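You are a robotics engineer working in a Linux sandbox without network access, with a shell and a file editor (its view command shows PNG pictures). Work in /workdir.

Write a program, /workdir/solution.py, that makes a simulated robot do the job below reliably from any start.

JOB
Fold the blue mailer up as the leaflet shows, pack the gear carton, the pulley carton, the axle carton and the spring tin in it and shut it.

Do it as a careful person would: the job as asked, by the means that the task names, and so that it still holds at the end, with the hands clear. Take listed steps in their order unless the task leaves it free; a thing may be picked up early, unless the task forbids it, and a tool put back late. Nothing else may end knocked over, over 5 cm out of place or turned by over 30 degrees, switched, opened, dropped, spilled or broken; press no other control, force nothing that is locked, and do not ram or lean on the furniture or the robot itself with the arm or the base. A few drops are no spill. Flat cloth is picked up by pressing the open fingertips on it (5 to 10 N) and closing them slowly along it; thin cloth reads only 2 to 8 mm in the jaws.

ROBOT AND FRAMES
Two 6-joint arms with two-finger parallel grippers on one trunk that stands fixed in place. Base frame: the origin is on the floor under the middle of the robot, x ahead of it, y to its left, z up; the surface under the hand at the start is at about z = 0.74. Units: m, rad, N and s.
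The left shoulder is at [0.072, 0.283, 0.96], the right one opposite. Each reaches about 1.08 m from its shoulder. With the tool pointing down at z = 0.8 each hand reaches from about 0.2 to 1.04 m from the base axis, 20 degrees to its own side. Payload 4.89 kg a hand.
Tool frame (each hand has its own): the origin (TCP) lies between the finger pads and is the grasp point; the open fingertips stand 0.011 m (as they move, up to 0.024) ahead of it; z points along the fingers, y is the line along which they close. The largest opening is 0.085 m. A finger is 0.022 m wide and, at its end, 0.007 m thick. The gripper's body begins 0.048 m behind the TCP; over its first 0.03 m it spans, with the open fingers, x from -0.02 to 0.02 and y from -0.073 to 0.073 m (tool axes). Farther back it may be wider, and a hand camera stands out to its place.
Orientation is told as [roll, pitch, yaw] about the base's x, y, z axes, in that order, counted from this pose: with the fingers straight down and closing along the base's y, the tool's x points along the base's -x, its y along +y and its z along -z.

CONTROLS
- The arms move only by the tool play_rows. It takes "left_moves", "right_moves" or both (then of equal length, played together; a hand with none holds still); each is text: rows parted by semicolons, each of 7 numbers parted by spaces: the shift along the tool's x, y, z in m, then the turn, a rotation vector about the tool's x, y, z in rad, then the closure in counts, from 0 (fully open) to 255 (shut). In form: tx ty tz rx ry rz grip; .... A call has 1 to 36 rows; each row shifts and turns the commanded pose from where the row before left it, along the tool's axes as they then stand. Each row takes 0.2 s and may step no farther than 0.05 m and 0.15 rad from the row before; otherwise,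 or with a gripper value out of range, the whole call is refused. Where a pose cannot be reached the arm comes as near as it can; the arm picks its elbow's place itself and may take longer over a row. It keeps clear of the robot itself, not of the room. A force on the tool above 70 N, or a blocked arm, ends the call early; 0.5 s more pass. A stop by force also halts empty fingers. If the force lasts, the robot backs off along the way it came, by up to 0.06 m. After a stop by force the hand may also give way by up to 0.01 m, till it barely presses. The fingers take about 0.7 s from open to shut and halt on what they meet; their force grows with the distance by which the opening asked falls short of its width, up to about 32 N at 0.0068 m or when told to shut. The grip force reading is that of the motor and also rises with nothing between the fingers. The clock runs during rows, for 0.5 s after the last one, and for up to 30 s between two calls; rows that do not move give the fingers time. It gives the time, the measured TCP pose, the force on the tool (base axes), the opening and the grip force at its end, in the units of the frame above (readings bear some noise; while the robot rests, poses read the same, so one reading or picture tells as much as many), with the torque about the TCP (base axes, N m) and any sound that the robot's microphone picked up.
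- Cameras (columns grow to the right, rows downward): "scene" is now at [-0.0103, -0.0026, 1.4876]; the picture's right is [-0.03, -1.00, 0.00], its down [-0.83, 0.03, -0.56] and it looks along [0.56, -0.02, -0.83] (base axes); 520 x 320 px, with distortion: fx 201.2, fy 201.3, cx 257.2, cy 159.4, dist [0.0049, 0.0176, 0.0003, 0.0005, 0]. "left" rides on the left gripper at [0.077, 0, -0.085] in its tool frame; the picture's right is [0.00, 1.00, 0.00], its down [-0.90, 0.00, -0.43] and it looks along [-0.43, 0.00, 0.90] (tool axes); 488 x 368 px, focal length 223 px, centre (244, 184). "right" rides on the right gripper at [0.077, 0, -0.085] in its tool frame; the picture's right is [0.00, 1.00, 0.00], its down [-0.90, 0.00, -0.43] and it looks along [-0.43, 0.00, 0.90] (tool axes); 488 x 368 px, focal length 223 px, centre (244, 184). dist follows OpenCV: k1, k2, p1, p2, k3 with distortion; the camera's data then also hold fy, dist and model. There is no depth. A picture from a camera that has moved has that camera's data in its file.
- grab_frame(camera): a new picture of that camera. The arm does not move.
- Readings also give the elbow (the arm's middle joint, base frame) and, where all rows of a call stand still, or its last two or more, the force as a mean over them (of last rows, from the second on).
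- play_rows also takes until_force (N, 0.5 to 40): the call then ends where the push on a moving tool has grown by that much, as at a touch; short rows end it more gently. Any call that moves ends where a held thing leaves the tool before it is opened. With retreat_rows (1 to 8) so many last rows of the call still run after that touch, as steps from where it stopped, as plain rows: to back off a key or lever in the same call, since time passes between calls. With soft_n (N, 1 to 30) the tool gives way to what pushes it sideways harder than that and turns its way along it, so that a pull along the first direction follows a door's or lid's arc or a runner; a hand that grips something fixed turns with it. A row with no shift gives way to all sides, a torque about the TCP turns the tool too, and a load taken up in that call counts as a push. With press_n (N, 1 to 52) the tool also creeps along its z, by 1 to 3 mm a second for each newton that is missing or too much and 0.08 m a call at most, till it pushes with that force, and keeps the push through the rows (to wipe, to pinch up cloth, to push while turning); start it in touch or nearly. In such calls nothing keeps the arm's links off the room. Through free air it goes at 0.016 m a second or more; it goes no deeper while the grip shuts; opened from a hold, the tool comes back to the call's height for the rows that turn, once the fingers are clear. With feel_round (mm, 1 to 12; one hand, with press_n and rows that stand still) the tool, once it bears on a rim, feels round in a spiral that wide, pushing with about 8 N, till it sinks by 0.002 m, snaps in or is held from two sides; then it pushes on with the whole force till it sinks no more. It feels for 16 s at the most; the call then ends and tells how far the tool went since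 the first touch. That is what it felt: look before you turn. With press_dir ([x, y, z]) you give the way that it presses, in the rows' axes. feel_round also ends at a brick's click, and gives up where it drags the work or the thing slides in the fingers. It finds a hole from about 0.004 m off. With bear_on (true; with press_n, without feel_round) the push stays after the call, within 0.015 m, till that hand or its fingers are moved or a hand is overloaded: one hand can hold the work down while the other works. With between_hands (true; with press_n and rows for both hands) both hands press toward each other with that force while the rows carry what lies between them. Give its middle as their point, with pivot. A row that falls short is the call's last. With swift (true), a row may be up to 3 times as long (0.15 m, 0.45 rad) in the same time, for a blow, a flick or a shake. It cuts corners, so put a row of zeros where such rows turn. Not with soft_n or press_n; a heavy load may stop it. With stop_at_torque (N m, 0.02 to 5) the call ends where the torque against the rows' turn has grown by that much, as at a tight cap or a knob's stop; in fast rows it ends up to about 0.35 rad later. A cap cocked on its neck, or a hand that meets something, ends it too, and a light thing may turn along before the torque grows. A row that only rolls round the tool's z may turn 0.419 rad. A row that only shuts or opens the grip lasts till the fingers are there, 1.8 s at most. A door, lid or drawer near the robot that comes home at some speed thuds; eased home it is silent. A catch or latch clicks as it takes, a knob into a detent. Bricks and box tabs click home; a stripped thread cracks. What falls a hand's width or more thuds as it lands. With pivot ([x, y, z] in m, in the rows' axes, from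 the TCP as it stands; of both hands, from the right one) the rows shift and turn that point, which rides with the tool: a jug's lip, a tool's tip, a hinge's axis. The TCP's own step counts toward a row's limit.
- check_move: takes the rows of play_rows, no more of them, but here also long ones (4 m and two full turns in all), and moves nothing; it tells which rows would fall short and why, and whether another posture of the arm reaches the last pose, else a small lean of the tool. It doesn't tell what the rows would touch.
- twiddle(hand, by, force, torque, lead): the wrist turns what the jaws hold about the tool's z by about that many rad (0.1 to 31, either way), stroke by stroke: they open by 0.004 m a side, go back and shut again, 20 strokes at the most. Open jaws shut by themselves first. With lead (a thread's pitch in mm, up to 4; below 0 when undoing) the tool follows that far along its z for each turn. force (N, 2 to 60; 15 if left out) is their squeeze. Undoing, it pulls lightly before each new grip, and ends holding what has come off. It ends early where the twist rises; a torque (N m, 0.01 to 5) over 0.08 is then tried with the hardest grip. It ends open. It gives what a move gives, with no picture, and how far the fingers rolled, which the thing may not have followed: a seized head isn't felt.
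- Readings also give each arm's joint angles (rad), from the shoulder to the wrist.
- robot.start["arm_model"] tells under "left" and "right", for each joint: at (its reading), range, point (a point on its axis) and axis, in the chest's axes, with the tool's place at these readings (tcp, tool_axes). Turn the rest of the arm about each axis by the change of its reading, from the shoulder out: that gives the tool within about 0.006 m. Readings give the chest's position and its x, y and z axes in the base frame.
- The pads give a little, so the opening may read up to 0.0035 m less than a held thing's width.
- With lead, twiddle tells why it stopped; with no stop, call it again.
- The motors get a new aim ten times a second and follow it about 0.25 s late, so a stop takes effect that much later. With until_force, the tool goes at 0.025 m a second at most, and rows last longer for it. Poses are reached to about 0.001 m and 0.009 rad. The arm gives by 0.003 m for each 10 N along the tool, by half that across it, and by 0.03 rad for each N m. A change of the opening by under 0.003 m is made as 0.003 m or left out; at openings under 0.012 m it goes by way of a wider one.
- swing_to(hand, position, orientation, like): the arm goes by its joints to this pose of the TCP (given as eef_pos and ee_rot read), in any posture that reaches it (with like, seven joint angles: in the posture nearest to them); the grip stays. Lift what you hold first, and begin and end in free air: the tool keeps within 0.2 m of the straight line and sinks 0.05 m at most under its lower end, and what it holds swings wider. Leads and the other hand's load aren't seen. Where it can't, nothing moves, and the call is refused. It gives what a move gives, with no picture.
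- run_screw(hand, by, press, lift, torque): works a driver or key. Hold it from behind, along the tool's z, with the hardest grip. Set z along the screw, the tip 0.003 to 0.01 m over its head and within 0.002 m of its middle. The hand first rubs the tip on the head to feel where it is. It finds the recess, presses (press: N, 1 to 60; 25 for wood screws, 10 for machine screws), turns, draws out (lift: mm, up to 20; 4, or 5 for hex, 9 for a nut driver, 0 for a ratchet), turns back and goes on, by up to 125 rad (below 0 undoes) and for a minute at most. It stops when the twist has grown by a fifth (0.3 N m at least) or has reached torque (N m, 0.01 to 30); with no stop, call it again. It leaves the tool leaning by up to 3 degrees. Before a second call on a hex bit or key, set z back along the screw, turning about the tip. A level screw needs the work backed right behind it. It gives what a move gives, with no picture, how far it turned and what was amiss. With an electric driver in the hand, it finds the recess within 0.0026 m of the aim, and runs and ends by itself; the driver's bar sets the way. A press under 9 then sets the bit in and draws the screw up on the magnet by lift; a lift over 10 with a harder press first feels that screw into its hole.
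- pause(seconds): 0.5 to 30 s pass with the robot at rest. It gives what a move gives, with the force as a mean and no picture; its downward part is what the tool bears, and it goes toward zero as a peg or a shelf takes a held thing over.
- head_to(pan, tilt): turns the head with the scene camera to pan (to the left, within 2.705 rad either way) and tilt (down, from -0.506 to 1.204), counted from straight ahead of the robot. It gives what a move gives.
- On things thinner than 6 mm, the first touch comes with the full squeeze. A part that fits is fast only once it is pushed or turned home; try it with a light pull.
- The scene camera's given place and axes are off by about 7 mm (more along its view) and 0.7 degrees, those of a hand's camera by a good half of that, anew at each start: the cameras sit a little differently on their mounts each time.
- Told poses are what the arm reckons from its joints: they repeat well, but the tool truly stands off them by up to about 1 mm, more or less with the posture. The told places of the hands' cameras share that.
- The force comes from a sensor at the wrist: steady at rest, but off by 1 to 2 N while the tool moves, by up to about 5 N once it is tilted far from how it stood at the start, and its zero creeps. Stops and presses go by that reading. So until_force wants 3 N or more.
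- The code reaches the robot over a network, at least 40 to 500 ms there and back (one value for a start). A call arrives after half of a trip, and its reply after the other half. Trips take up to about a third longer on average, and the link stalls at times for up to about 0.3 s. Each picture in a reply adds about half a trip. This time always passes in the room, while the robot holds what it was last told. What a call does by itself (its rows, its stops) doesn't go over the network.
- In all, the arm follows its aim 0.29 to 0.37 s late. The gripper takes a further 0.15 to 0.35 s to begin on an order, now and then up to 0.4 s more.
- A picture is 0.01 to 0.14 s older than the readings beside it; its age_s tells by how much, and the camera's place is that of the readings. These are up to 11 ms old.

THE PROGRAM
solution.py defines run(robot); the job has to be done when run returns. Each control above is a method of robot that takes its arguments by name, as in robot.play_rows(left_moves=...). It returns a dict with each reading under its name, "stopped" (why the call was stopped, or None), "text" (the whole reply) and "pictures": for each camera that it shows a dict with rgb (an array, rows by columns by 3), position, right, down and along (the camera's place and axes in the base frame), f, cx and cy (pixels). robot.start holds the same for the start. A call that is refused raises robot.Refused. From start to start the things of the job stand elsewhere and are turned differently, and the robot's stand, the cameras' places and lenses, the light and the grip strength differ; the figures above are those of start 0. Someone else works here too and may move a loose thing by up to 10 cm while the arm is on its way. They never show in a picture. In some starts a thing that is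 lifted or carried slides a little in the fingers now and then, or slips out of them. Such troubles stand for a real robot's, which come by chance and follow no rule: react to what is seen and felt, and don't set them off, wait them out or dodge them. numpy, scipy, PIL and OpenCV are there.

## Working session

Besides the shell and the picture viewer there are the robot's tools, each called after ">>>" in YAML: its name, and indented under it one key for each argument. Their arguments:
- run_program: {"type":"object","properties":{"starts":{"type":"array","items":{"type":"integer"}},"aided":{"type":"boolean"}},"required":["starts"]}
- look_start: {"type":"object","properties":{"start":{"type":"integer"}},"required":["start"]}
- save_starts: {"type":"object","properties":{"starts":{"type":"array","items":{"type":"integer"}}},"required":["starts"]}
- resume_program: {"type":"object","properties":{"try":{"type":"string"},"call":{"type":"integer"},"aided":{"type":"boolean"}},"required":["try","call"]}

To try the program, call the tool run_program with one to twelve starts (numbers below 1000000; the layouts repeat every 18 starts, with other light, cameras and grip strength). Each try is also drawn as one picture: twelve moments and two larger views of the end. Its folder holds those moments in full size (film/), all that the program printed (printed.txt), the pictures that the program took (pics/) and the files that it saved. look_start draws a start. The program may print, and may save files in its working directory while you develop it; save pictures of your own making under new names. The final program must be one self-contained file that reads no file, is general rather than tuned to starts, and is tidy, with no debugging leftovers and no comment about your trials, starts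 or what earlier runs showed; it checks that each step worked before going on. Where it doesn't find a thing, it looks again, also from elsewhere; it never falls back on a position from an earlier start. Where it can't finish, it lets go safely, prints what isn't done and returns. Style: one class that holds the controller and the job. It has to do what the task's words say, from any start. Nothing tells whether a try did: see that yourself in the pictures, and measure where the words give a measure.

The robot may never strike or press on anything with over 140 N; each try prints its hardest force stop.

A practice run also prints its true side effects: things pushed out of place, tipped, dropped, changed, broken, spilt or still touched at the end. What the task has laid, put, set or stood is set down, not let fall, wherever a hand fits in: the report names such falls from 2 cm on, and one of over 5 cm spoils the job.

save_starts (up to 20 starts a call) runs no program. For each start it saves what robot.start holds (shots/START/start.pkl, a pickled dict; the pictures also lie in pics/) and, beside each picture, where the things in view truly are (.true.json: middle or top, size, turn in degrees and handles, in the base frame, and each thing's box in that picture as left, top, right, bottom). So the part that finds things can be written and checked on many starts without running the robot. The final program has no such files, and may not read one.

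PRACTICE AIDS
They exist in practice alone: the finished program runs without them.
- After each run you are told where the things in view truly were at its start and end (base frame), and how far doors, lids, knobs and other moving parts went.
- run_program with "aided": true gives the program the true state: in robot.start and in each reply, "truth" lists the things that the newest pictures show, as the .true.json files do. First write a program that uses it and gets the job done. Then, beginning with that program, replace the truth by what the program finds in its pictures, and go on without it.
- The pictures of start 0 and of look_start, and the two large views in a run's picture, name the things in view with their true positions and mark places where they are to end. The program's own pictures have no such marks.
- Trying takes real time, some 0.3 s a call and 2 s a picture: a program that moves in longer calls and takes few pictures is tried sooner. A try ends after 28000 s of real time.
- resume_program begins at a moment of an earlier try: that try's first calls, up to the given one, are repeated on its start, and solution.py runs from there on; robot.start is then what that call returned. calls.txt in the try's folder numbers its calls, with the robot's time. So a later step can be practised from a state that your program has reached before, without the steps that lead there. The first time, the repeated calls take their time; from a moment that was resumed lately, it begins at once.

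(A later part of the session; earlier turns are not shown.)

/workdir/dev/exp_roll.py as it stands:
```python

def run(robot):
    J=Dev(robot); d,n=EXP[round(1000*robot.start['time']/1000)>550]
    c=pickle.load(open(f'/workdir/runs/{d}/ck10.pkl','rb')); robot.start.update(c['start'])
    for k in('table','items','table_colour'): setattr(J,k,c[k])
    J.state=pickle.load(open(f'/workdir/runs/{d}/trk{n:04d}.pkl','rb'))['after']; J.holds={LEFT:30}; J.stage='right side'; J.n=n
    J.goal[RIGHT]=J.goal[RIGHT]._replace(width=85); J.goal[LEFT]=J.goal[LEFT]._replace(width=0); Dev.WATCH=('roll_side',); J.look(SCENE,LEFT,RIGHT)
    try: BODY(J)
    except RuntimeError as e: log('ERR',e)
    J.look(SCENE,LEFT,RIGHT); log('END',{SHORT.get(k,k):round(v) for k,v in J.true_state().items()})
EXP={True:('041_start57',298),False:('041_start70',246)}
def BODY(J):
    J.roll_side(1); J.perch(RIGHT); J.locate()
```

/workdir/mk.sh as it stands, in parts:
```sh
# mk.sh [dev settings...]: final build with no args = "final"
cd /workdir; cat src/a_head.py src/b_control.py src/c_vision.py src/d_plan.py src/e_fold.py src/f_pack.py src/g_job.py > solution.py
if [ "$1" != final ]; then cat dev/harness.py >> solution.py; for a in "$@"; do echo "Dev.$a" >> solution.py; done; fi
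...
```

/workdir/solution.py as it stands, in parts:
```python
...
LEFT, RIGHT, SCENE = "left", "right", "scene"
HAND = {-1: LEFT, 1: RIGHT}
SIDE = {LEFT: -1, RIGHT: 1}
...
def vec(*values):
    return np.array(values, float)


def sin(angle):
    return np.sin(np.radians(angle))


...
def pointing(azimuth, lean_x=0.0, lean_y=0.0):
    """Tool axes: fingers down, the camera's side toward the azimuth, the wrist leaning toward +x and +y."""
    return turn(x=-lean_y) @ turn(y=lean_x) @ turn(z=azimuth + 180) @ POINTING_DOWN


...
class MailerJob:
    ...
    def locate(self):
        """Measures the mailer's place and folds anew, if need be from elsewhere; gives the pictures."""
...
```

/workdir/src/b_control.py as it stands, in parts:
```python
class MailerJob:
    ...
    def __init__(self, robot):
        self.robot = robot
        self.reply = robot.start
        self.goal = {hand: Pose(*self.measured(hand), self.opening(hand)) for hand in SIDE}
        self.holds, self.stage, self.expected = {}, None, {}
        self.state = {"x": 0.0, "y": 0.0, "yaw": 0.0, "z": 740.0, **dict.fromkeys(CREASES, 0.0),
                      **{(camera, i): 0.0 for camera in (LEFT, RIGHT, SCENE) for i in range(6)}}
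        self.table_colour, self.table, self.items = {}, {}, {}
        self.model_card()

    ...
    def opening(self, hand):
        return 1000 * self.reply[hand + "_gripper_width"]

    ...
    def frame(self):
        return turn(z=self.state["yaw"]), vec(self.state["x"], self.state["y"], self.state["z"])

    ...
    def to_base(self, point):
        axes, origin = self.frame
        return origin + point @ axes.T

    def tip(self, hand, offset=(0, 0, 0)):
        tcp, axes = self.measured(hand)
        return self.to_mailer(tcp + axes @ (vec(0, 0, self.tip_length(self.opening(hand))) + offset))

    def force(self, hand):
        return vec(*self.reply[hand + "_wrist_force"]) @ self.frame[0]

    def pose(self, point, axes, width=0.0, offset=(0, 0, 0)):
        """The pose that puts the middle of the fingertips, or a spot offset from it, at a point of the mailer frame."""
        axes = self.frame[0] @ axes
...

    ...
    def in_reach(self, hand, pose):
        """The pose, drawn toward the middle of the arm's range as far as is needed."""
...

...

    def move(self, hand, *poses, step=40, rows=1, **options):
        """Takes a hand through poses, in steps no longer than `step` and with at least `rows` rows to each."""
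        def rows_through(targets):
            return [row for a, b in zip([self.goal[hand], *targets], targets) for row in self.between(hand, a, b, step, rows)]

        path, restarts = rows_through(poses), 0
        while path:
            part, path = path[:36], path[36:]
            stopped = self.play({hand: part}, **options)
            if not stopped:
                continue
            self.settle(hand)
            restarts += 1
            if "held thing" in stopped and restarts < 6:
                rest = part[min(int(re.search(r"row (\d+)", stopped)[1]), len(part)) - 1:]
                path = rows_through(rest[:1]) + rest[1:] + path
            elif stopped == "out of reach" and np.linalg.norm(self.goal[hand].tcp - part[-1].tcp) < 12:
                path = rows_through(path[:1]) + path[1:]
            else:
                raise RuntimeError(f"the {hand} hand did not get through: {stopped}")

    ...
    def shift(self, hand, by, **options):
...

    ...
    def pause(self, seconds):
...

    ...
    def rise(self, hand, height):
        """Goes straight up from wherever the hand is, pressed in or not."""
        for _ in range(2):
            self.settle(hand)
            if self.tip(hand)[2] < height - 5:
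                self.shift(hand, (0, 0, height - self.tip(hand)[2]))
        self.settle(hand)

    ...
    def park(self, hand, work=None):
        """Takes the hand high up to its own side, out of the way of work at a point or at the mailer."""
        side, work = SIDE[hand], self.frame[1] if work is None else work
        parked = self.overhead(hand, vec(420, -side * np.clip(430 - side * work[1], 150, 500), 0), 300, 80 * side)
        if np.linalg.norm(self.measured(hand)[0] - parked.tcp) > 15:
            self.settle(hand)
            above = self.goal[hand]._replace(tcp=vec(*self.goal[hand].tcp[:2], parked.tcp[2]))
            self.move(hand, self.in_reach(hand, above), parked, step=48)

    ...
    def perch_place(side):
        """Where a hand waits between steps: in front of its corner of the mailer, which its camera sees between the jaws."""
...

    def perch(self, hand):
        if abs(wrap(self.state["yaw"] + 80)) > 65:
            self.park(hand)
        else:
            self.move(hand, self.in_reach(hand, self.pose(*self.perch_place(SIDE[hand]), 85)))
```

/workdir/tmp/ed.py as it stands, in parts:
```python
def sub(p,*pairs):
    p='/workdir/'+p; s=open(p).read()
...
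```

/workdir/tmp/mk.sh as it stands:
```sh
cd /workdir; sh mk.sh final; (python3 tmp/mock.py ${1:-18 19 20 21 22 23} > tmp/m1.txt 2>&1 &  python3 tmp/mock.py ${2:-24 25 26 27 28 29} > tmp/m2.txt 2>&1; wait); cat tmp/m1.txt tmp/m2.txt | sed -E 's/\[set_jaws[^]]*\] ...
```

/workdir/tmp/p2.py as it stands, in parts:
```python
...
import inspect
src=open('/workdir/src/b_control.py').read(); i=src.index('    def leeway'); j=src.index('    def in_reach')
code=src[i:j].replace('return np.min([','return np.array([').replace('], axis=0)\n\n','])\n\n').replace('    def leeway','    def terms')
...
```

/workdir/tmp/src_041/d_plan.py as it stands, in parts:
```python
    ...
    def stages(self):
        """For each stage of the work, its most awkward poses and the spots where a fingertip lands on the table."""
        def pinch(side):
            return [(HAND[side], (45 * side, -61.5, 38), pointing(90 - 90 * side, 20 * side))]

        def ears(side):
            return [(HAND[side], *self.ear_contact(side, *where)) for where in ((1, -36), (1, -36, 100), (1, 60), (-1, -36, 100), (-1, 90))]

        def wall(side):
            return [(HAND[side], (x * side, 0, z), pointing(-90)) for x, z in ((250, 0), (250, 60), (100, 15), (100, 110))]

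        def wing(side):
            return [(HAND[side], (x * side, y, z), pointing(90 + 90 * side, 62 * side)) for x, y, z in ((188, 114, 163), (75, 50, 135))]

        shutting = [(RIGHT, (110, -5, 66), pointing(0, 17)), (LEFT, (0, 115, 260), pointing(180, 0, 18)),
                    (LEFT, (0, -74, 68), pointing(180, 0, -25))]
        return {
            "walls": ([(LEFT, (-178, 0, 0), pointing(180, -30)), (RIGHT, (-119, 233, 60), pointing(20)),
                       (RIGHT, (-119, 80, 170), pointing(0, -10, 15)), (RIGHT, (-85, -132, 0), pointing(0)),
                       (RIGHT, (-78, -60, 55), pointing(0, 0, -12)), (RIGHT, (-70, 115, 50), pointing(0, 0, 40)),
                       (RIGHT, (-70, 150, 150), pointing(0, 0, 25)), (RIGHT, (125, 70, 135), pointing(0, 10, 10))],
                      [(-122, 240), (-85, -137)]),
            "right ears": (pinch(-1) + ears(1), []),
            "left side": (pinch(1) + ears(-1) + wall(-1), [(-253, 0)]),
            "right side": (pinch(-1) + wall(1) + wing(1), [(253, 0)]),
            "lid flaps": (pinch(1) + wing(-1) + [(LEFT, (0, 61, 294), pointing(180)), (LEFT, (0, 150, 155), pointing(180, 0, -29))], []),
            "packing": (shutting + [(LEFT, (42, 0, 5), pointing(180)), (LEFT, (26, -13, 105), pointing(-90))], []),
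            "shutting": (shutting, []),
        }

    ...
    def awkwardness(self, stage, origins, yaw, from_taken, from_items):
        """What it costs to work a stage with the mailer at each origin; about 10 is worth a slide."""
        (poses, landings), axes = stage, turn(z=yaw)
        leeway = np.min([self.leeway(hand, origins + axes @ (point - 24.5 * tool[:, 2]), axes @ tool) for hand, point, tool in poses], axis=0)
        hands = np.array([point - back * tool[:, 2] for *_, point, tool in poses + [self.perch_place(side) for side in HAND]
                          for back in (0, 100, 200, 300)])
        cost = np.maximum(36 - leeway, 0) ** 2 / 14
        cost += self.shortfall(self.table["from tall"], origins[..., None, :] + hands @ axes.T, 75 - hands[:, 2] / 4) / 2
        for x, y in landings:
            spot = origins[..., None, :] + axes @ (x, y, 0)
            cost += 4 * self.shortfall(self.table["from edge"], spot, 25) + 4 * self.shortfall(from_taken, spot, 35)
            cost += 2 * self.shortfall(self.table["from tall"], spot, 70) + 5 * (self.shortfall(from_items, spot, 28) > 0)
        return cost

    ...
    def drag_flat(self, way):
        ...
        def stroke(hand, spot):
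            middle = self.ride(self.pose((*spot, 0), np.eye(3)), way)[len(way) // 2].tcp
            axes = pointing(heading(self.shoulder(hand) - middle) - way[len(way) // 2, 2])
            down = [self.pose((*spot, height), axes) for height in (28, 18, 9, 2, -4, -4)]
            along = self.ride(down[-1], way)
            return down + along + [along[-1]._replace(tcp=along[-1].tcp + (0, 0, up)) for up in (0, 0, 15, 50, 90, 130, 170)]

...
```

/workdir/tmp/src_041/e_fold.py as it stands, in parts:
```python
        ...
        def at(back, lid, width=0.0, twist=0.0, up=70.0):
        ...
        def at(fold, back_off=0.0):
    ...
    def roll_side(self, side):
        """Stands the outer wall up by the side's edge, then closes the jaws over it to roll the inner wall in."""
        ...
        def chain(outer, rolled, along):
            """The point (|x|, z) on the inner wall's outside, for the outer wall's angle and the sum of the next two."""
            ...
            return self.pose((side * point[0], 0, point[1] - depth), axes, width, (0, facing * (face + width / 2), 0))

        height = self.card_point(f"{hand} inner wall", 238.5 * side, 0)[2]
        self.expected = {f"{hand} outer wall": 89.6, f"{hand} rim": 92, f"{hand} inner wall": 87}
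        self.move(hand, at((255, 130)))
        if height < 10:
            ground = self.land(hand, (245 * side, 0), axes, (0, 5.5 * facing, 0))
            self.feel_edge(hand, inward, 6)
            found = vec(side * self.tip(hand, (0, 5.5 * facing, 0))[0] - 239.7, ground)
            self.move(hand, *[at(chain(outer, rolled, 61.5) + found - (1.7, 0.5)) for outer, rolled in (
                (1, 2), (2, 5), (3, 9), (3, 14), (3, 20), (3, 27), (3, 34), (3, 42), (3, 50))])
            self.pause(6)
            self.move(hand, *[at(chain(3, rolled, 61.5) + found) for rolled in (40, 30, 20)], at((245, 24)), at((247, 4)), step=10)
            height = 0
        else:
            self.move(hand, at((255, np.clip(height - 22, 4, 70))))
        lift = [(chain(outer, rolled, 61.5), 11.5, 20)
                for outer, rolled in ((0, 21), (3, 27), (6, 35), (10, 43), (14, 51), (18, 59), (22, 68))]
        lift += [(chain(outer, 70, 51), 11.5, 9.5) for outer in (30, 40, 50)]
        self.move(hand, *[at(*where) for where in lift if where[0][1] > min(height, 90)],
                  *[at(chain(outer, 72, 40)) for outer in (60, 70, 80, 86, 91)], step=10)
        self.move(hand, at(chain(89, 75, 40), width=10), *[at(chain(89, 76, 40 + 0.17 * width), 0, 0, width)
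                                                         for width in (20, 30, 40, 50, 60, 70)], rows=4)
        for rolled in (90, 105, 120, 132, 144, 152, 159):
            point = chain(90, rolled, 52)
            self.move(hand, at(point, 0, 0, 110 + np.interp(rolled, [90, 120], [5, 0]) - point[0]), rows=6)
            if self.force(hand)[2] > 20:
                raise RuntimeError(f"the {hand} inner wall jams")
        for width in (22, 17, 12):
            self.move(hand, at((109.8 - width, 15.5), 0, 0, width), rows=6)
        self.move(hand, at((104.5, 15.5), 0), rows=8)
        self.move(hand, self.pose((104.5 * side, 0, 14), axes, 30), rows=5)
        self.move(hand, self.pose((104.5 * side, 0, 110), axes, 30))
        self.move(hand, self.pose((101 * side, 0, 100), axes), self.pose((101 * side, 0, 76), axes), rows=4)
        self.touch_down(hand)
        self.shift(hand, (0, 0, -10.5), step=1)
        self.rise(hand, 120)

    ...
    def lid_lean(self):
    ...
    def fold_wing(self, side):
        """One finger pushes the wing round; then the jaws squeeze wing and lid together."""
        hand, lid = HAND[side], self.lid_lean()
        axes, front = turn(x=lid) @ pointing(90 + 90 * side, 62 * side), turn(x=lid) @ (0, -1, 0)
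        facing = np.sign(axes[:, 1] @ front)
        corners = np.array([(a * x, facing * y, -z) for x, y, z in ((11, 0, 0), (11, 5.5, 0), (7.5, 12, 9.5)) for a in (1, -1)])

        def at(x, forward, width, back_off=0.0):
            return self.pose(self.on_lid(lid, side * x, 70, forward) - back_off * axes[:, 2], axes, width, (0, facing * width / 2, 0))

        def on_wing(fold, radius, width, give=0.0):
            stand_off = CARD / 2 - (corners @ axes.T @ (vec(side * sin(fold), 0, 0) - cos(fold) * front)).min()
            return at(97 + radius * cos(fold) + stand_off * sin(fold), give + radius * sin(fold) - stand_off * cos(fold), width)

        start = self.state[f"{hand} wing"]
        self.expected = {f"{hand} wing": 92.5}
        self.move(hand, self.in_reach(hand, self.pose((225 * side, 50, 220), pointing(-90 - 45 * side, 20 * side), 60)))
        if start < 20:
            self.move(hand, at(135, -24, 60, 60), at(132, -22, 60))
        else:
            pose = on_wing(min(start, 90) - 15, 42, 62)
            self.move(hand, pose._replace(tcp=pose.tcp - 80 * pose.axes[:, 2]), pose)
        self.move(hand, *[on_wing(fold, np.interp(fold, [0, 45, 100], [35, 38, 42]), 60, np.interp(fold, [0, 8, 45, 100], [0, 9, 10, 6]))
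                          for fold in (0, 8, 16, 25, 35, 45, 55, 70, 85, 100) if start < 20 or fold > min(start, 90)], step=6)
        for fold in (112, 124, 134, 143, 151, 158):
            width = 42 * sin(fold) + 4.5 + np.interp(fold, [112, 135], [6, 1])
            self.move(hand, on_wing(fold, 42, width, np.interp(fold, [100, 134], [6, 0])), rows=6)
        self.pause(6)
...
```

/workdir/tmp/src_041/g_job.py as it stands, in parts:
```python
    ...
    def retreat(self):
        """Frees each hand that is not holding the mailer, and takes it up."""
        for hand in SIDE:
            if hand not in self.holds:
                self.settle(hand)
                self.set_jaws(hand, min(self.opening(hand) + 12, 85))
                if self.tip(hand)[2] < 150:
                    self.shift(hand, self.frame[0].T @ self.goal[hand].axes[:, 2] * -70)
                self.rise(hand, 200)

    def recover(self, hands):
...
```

```bash
cd /workdir; python3 - <<'E'
exec(open('tmp/ed.py').read())
sub('src/e_fold.py','''            found = vec(side * self.tip(hand, (0, 5.5 * facing, 0))[0] - 239.7, ground)
            self.move(hand, *[at(chain(outer, rolled, 61.5) + found - (1.7, 0.5)) for outer, rolled in (
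                (1, 2), (2, 5), (3, 9), (3, 14), (3, 20), (3, 27), (3, 34), (3, 42), (3, 50))])
            self.pause(6)
            self.move(hand, *[at(chain(3, rolled, 61.5) + found) for rolled in (40, 30, 20)], at((245, 24)), at((247, 4)), step=10)
''','''            self.state["x"], self.state["y"], _ = self.to_base(vec(self.tip(hand, (0, 5.5 * facing, 0))[0] - 239 * side, 0, 0))
            self.move(hand, *[at(chain(outer, rolled, 61.5) - (2.4, 0.5 - ground)) for outer, rolled in (
                (1, 2), (2, 5), (3, 9), (3, 14), (3, 20), (3, 27), (3, 34), (3, 42), (3, 50))])
            self.pause(6)
            self.move(hand, *[at(chain(3, rolled, 61.5) - (0.7, -ground)) for rolled in (40, 30, 20)], at((245, 24)), at((247, 4)), step=10)
''','''        for rolled in (90, 105, 120, 132, 144, 152, 159):
            point = chain(90, rolled, 52)
            self.move(hand, at(point, 0, 0, 110 + np.interp(rolled, [90, 120], [5, 0]) - point[0]), rows=6)
            if self.force(hand)[2] > 20:
                raise RuntimeError(f"the {hand} inner wall jams")
        for width in (22, 17, 12):
            self.move(hand, at((109.8 - width, 15.5), 0, 0, width), rows=6)
        self.move(hand, at((104.5, 15.5), 0), rows=8)
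        self.move(hand, self.pose((104.5 * side, 0, 14), axes, 30), rows=5)
''','''        for rolled in (90, 105, 120, 132, 144, 152, 159):
            point = chain(90, rolled, np.interp(rolled, [132, 159], [52, 61]))
            self.move(hand, at(point, 0, 0, np.interp(rolled, [105, 144], [118, 110]) - point[0]), rows=6)
            if self.force(hand)[2] > 20:
                raise RuntimeError(f"the {hand} inner wall jams")
        for _ in range(4):
            for width in (22, 17, 12):
                self.move(hand, at((109.8 - width, DEEP), 0, 0, width), rows=6)
            self.move(hand, at((104.5, DEEP), 0), rows=8)
            if self.opening(hand) < 12:
                break
        self.move(hand, self.pose((104.5 * side, 0, DEEP), axes, 30), rows=5)
''','''        hand, lid = HAND[side], self.lid_lean()
        axes, front''','''        hand, lid = HAND[side], max(self.lid_lean(), 1)
        axes, front''',
'''            self.move(hand, at(135, -24, 60, 60), at(132, -22, 60))
''','''            behind = 70 * sin(lid - self.lid_lean()) + 20
            self.move(hand, at(135, -behind - 2, 60, 60), at(132, -behind, 60))
''')
sub('src/d_plan.py','''(28, 18, 9, 2, -4, -4)''','''(28, 18, 9, 3, -2, -2)''',
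'''(RIGHT, (-119, 233, 60), pointing(20)),
                       (RIGHT, (-119, 80, 170), pointing(0, -10, 15)), (RIGHT, (-85, -132, 0), pointing(0)),
''','''(RIGHT, (-119, 233, 60), pointing(20)),
                       (RIGHT, (-119, 172, 125), pointing(5, -10, 13)), (RIGHT, (-85, -132, 0), pointing(0)),
''','cost = np.maximum(36 - leeway, 0) ** 2 / 14','cost = np.maximum(self.margin - leeway, 0) ** 2 / 14')
sub('src/b_control.py','''        self.holds, self.stage, self.expected = {}, None, {}
''','''        self.holds, self.stage, self.expected, self.margin = {}, None, {}, 36
''','''    def move(self, hand, *poses, step=40, rows=1, **options):
        """Takes a hand through poses, in steps no longer than `step` and with at least `rows` rows to each."""
''','''    def move(self, hand, *poses, step=40, rows=1, slack=12, **options):
        """Takes a hand through poses, in steps no longer than `step` and with at least `rows` rows to each.

        At the end of its range the hand may fall short by `slack`; if it misses by more, later plans keep a wider margin.
        """
''','''            elif stopped == "out of reach" and np.linalg.norm(self.goal[hand].tcp - part[-1].tcp) < 12:
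                path = rows_through(path[:1]) + path[1:]
            else:
''','''            elif stopped == "out of reach" and np.linalg.norm(self.goal[hand].tcp - part[-1].tcp) < slack:
                path = rows_through(path[:1]) + path[1:]
            else:
                self.margin += 15 * (stopped == "out of reach")
''','self.in_reach(hand, above), parked, step=48)','self.in_reach(hand, above), parked, step=48, slack=90)',
'self.in_reach(hand, self.pose(*self.perch_place(SIDE[hand]), 85)))','self.in_reach(hand, self.pose(*self.perch_place(SIDE[hand]), 85)), slack=70)',
'self.shift(hand, (0, 0, height - self.tip(hand)[2]))','self.shift(hand, (0, 0, height - self.tip(hand)[2]), slack=60)')
sub('src/g_job.py','''                    self.shift(hand, self.frame[0].T @ self.goal[hand].axes[:, 2] * -70)
                self.rise(hand, 200)
''','''                    self.shift(hand, self.frame[0].T @ self.goal[hand].axes[:, 2] * -70, slack=80)
                above = self.goal[hand]._replace(tcp=self.goal[hand].tcp + (0, 0, max(200 - self.tip(hand)[2], 0)))
                self.move(hand, self.in_reach(hand, above), slack=60)
''')
E
python3 - <<'E'
import re
s=open('/workdir/dev/exp_roll.py').read()
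s=s[:s.index('def BODY')]+'''DEEP=7.0
def BODY(J):
    J.roll_side(1); J.perch(RIGHT); J.locate()
'''
open('/workdir/dev/exp_roll.py','w').write(s)
E
cat src/[a-g]_*.py dev/harness.py dev/exp_roll.py > solution.py; python3 -m py_compile solution.py
```

```text
(no output)
```

>>> resume_program:
  try: "041_start70"
  call: 246
  aided: true

```text
start 70: the program ran to its end; ended at 543 s after 99 calls; force stops 0; side effects: mailer front is still touched; picture: runs/045_start70/film.png
truly, at the start (base frame, m): blue mailer middle [0.605, -0.155, 0.741], turned -49.0 degrees; gear carton middle [0.35, -0.013, 0.749], turned -25.0 degrees; blue mailer inside top [0.608, -0.152, 0.743], turned -49.0 degrees; pulley carton middle [0.559, 0.129, 0.749], turned 110.0 degrees; axle carton middle [0.434, 0.101, 0.748], turned -19.0 degrees; spring tin middle [0.587, 0.222, 0.749], turned -103.0 degrees; blue mailer front wall middle [0.536, -0.216, 0.741], turned to 0.0 degrees (shut 90.0, open 0.0); blue mailer left back ear middle [0.587, 0.005, 0.741], turned to 0.0 degrees (shut 90.0, open 0.0); blue mailer left lid wing middle [0.665, 0.058, 0.741], turned to 0.0 degrees (shut 90.0, open 0.0); blue mailer left inner wall middle [0.467, 0.002, 0.741], turned to 0.0 degrees (shut 90.0, open 0.0); blue mailer left front ear middle [0.449, -0.116, 0.741], turned to -0.0 degrees (shut 90.0, open 0.0); blue mailer right front ear middle [0.624, -0.315, 0.741], turned to -0.0 degrees (shut 90.0, open 0.0); blue mailer left wall top middle [0.49, -0.023, 0.741], turned to 0.0 degrees (shut 90.0, open 0.0); blue mailer left outer wall middle [0.513, -0.05, 0.741], turned to 0.0 degrees (shut 90.0, open 0.0); blue mailer right outer wall middle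 [0.698, -0.26, 0.741], turned to 0.0 degrees (shut 90.0, open 0.0); blue mailer right wall top middle [0.721, -0.286, 0.741], turned to 0.0 degrees (shut 90.0, open 0.0)
truly, at the end (base frame, m): blue mailer middle [0.572, -0.151, 0.742], turned -58.0 degrees; gear carton middle [0.35, -0.013, 0.749], turned -25.0 degrees; blue mailer inside top [0.575, -0.149, 0.743], turned -58.0 degrees; pulley carton middle [0.559, 0.129, 0.749], turned 110.0 degrees; axle carton middle [0.452, 0.152, 0.748], turned -18.0 degrees; spring tin middle [0.587, 0.222, 0.749], turned -103.0 degrees; blue mailer front wall middle [0.519, -0.184, 0.773], turned to 89.9 degrees (shut 90.0, open 0.0); blue mailer left inner wall middle [0.518, -0.065, 0.773], turned to 86.7 degrees (shut 90.0, open 0.0); blue mailer left outer wall middle [0.514, -0.059, 0.773], turned to 89.6 degrees (shut 90.0, open 0.0); blue mailer left wall top middle [0.516, -0.062, 0.804], turned to 92.7 degrees (shut 90.0, open 0.0); blue mailer back wall middle [0.624, -0.118, 0.773], turned to 89.3 degrees (shut 90.0, open 0.0); blue mailer lid middle [0.626, -0.117, 0.865], turned to -1.6 degrees (shut 90.0, open 0.0); blue mailer right inner wall middle [0.625, -0.237, 0.773], turned to 85.7 degrees (shut 90.0, open 0.0); blue mailer left lid wing middle [0.562, -0.015, 0.865], turned to 0.1 degrees (shut 90.0, open 0.0); blue mailer right lid wing middle [0.69, -0.218, 0.865], turned to -0.5 degrees (shut 90.0, open 0.0); blue mailer right wall top middle [0.627, -0.24, 0.804], turned to 93.7 degrees (shut 90.0, open 0.0)
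truly, parts that move: blue mailer front wall turns from 90 (shut) to 0 (open) degrees: 0 at the start, 0 to 90.2 on the way, 89.9 at the end; blue mailer left back ear turns from 90 (shut) to 0 (open) degrees: 0 at the start, 0 to 89.5 on the way, 89.5 at the end; blue mailer left lid wing turns from 90 (shut) to 0 (open) degrees: 0 at the start, 0 to 0.1 on the way, 0.1 at the end; blue mailer left inner wall turns from 90 (shut) to 0 (open) degrees: 0 at the start, 0 to 86.7 on the way, 86.7 at the end; blue mailer left front ear turns from 90 (shut) to 0 (open) degrees: -0 at the start, -0 to -0 on the way, -0 at the end; blue mailer right front ear turns from 90 (shut) to 0 (open) degrees: -0 at the start, -0 to 89.9 on the way, 89.5 at the end; blue mailer left wall top turns from 90 (shut) to 0 (open) degrees: 0 at the start, 0 to 92.8 on the way, 92.7 at the end; blue mailer left outer wall turns from 90 (shut) to 0 (open) degrees: 0 at the start, 0 to 89.6 on the way, 89.6 at the end
```

```bash
cd /workdir; for d in runs/045*; do echo "## $d"; sed -E 's/front=90 |back=88 |lid=-2 |rw=-?[01] |x=5.. y=-1.. yaw=-5. //g; s/stopped in row.*/HELD-STOP/' $d/log.txt | cut -c1-150 | tail -48; done
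```

```text
## runs/045_start70
#256 feel_edge R 245.4 -0.2 -0.4 e 3.2 -0.2 0.4 F 5 -1 1 w0 o -0 -1 25 
#257 roll_side R 220.0 -0.2 56.4 e 1.9 -0.2 -0.1 F 4 0 1 w0 o -2 -2 25 
#259 roll_side R 253.4 -0.6 3.6 e 0.9 -0.6 -0.4 F -1 -1 -0 w0 o -3 -2 25 
#260 roll_side R 69.8 0.3 82.1 e 0.6 0.3 -0.2 F -0 -0 1 w0 o -2 -1 24 
  T rfe=89 rbe=90 row=86 rr=60 riw=16 z742 tilt 0 iw 76 -1 78 ow 110 -1 33
#264 roll_side R 88.4 0.4 83.1 e -0.6 0.5 -0.8 F -1 -1 1 w70 o -2 -1 24 
  T rfe=90 row=90 rr=62 riw=14 z742 tilt 0 iw 73 -1 76 ow 108 -1 33
#268 roll_side R 84.2 0.4 68.1 e 0.2 0.4 -1.0 F -0 -0 1 w67 o -1 -1 23 
  T rfe=90 row=90 rr=74 riw=15 z742 tilt 0 iw 71 -1 67 ow 108 -1 33
#272 roll_side R 85.1 0.3 53.6 e 0.7 0.3 -1.1 F -0 -1 1 w67 o -1 -1 24 
  T rfe=90 row=90 rr=88 riw=15 z742 tilt 0 iw 71 -1 58 ow 108 -1 33
#276 roll_side R 85.2 0.3 39.9 e 0.1 0.3 -0.8 F -0 -1 2 w59 o -1 -1 24 
  T rfe=90 row=88 rr=98 riw=20 z742 tilt 0 iw 76 -0 49 ow 109 -2 33
#280 roll_side R 86.5 0.4 30.0 e -0.4 0.4 -0.9 F -1 -1 2 w52 o -1 -1 24 
  T rfe=90 row=88 rr=98 riw=32 z742 tilt 0 iw 79 -1 44 ow 109 -2 33
#284 roll_side R 88.9 1.0 19.8 e 0.4 1.0 0.3 F -0 -0 2 w43 o -2 -1 23 
  T rfe=90 row=89 rr=98 riw=44 z742 tilt 0 iw 84 -1 39 ow 109 -2 33
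#288 roll_side R 90.8 0.3 12.2 e -0.3 0.3 -0.7 F -0 -1 2 w38 o -1 -1 23 HELD-STOP
  T rfe=90 row=90 rr=99 riw=52 z742 tilt 0 iw 86 -1 37 ow 108 -1 33
#292 roll_side R 90.6 0.2 12.4 e -0.5 0.2 -0.5 F 0 0 -0 w39 o -1 -1 23 
  T rfe=90 row=90 rr=98 riw=52 z742 tilt 0 iw 86 -1 37 ow 108 -1 33
#296 roll_side R 93.9 -0.3 9.2 e -0.0 -0.3 1.7 F 0 -0 -0 w32 o -0 -0 22 HELD-STOP
  T rfe=90 row=90 rr=99 riw=58 z742 tilt 0 iw 89 -1 35 ow 108 -1 33
#300 roll_side R 93.6 -0.3 8.7 e -0.3 -0.4 1.2 F 1 -0 2 w32 o 1 0 20 
  T rfe=90 row=90 rr=99 riw=59 z742 tilt 0 iw 89 -1 35 ow 108 -1 33
#304 roll_side R 96.8 -0.2 8.4 e -1.7 -0.2 1.2 F -6 -1 5 w26 o 0 0 22 
  T rfe=90 row=89 rr=92 riw=71 z741 tilt 0 iw 93 -1 35 ow 108 -1 33
#308 roll_side R 99.2 0.0 8.5 e -1.8 0.1 1.3 F -7 -1 6 w22 o 1 0 21 
  T rfe=90 row=89 rr=82 riw=86 z741 tilt 0 iw 95 -1 35 ow 108 -1 33
#312 roll_side R 101.9 0.0 9.0 e -1.8 0.0 2.0 F -4 -1 8 w16 o 1 0 20 
  T rfe=90 row=90 rr=72 riw=102 z741 tilt 0 iw 99 -1 36 ow 108 -1 33
#316 roll_side R 104.6 0.1 8.8 e 0.0 0.1 1.9 F 1 -2 4 w9 o -0 0 22 
  T rfe=90 row=90 rr=71 riw=109 z741 tilt 0 iw 102 -0 36 ow 108 -1 33
#320 roll_side R 104.7 -0.2 7.0 e 0.1 -0.2 -0.0 F -0 -0 -1 w31 o -0 0 21 
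  T rfe=90 row=90 rr=79 riw=100 z742 tilt 0 iw 101 -1 35 ow 108 -1 33
#324 roll_side R 104.7 0.0 109.6 e 0.1 0.0 -0.4 F -0 -0 -1 w31 o -0 0 21 
  T rfe=90 row=90 rr=79 riw=100 z742 tilt 0 iw 101 -1 35 ow 108 -1 33
#328 roll_side R 100.7 0.1 76.2 e -0.4 0.1 0.2 F -1 0 -1 w0 o -0 -0 21 
  T rfe=90 row=90 rr=79 riw=100 z742 tilt 0 iw 101 -1 35 ow 108 -1 33
   ! heard: click, click
#332 touch_down R 100.2 0.5 66.5 e -0.8 0.5 15.5 F -0 -0 -0 w0 o -1 0 21 
#333 roll_side R 100.0 0.5 64.6 e -1.0 0.4 8.6 F -5 -5 20 w0 o 1 1 20 
  T back=89 rfe=90 row=90 rr=94 riw=86 z741 tilt 0 iw 102 -0 33 ow 108 -1 33
#337 rise R 100.8 -0.1 110.9 e 0.7 -0.6 -9.1 F -0 -0 -1 w0 o -0 0 20 
#338 rise R 101.3 0.4 120.7 e 0.5 0.5 0.7 F -0 -1 -1 w0 o -0 0 20 
#339 perch R 169.6 -69.7 199.5 e -0.4 0.3 -0.6 F -1 -1 0 w85 o -1 0 21 
TRK #342 0.5s sh0.64 @ 572 -149 -57 err -0.0 1.7 0.5 back=89(-2) lfe=91? lbe=90? low=90 lr=93 liw=87 rfe=92? rbe=91? row=90? rr=94(-2) riw=86  
END {'front': 90, 'back': 89, 'lid': -2, 'low': 90, 'lr': 93, 'liw': 87, 'lw': 0, 'rr': 94, 'riw': 86, 'rw': 0, 'x': 572, 'y': -151, 'yaw': -58}
```

```bash
cd /workdir; ls; wc -l src/*; grep -n "DEEP" -r src dev; cat mk.sh
```

```text
__pycache__
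dev
dev_033
l2.sh
last.sh
mk.sh
pics
runs
shots
show.py
solution.py
src
start0
sum.sh
tmp
  105 src/a_head.py
  229 src/b_control.py
  428 src/c_vision.py
  170 src/d_plan.py
  332 src/e_fold.py
  189 src/f_pack.py
  122 src/g_job.py
 1575 total
src/e_fold.py:235:                self.move(hand, at((109.8 - width, DEEP), 0, 0, width), rows=6)
src/e_fold.py:236:            self.move(hand, at((104.5, DEEP), 0), rows=8)
src/e_fold.py:239:        self.move(hand, self.pose((104.5 * side, 0, DEEP), axes, 30), rows=5)
dev/exp_roll.py:12:DEEP=7.0
# mk.sh [dev settings...]: final build with no args = "final"
cd /workdir; cat src/a_head.py src/b_control.py src/c_vision.py src/d_plan.py src/e_fold.py src/f_pack.py src/g_job.py > solution.py
if [ "$1" != final ]; then cat dev/harness.py >> solution.py; for a in "$@"; do echo "Dev.$a" >> solution.py; done; fi
python3 -m py_compile solution.py && echo built
```

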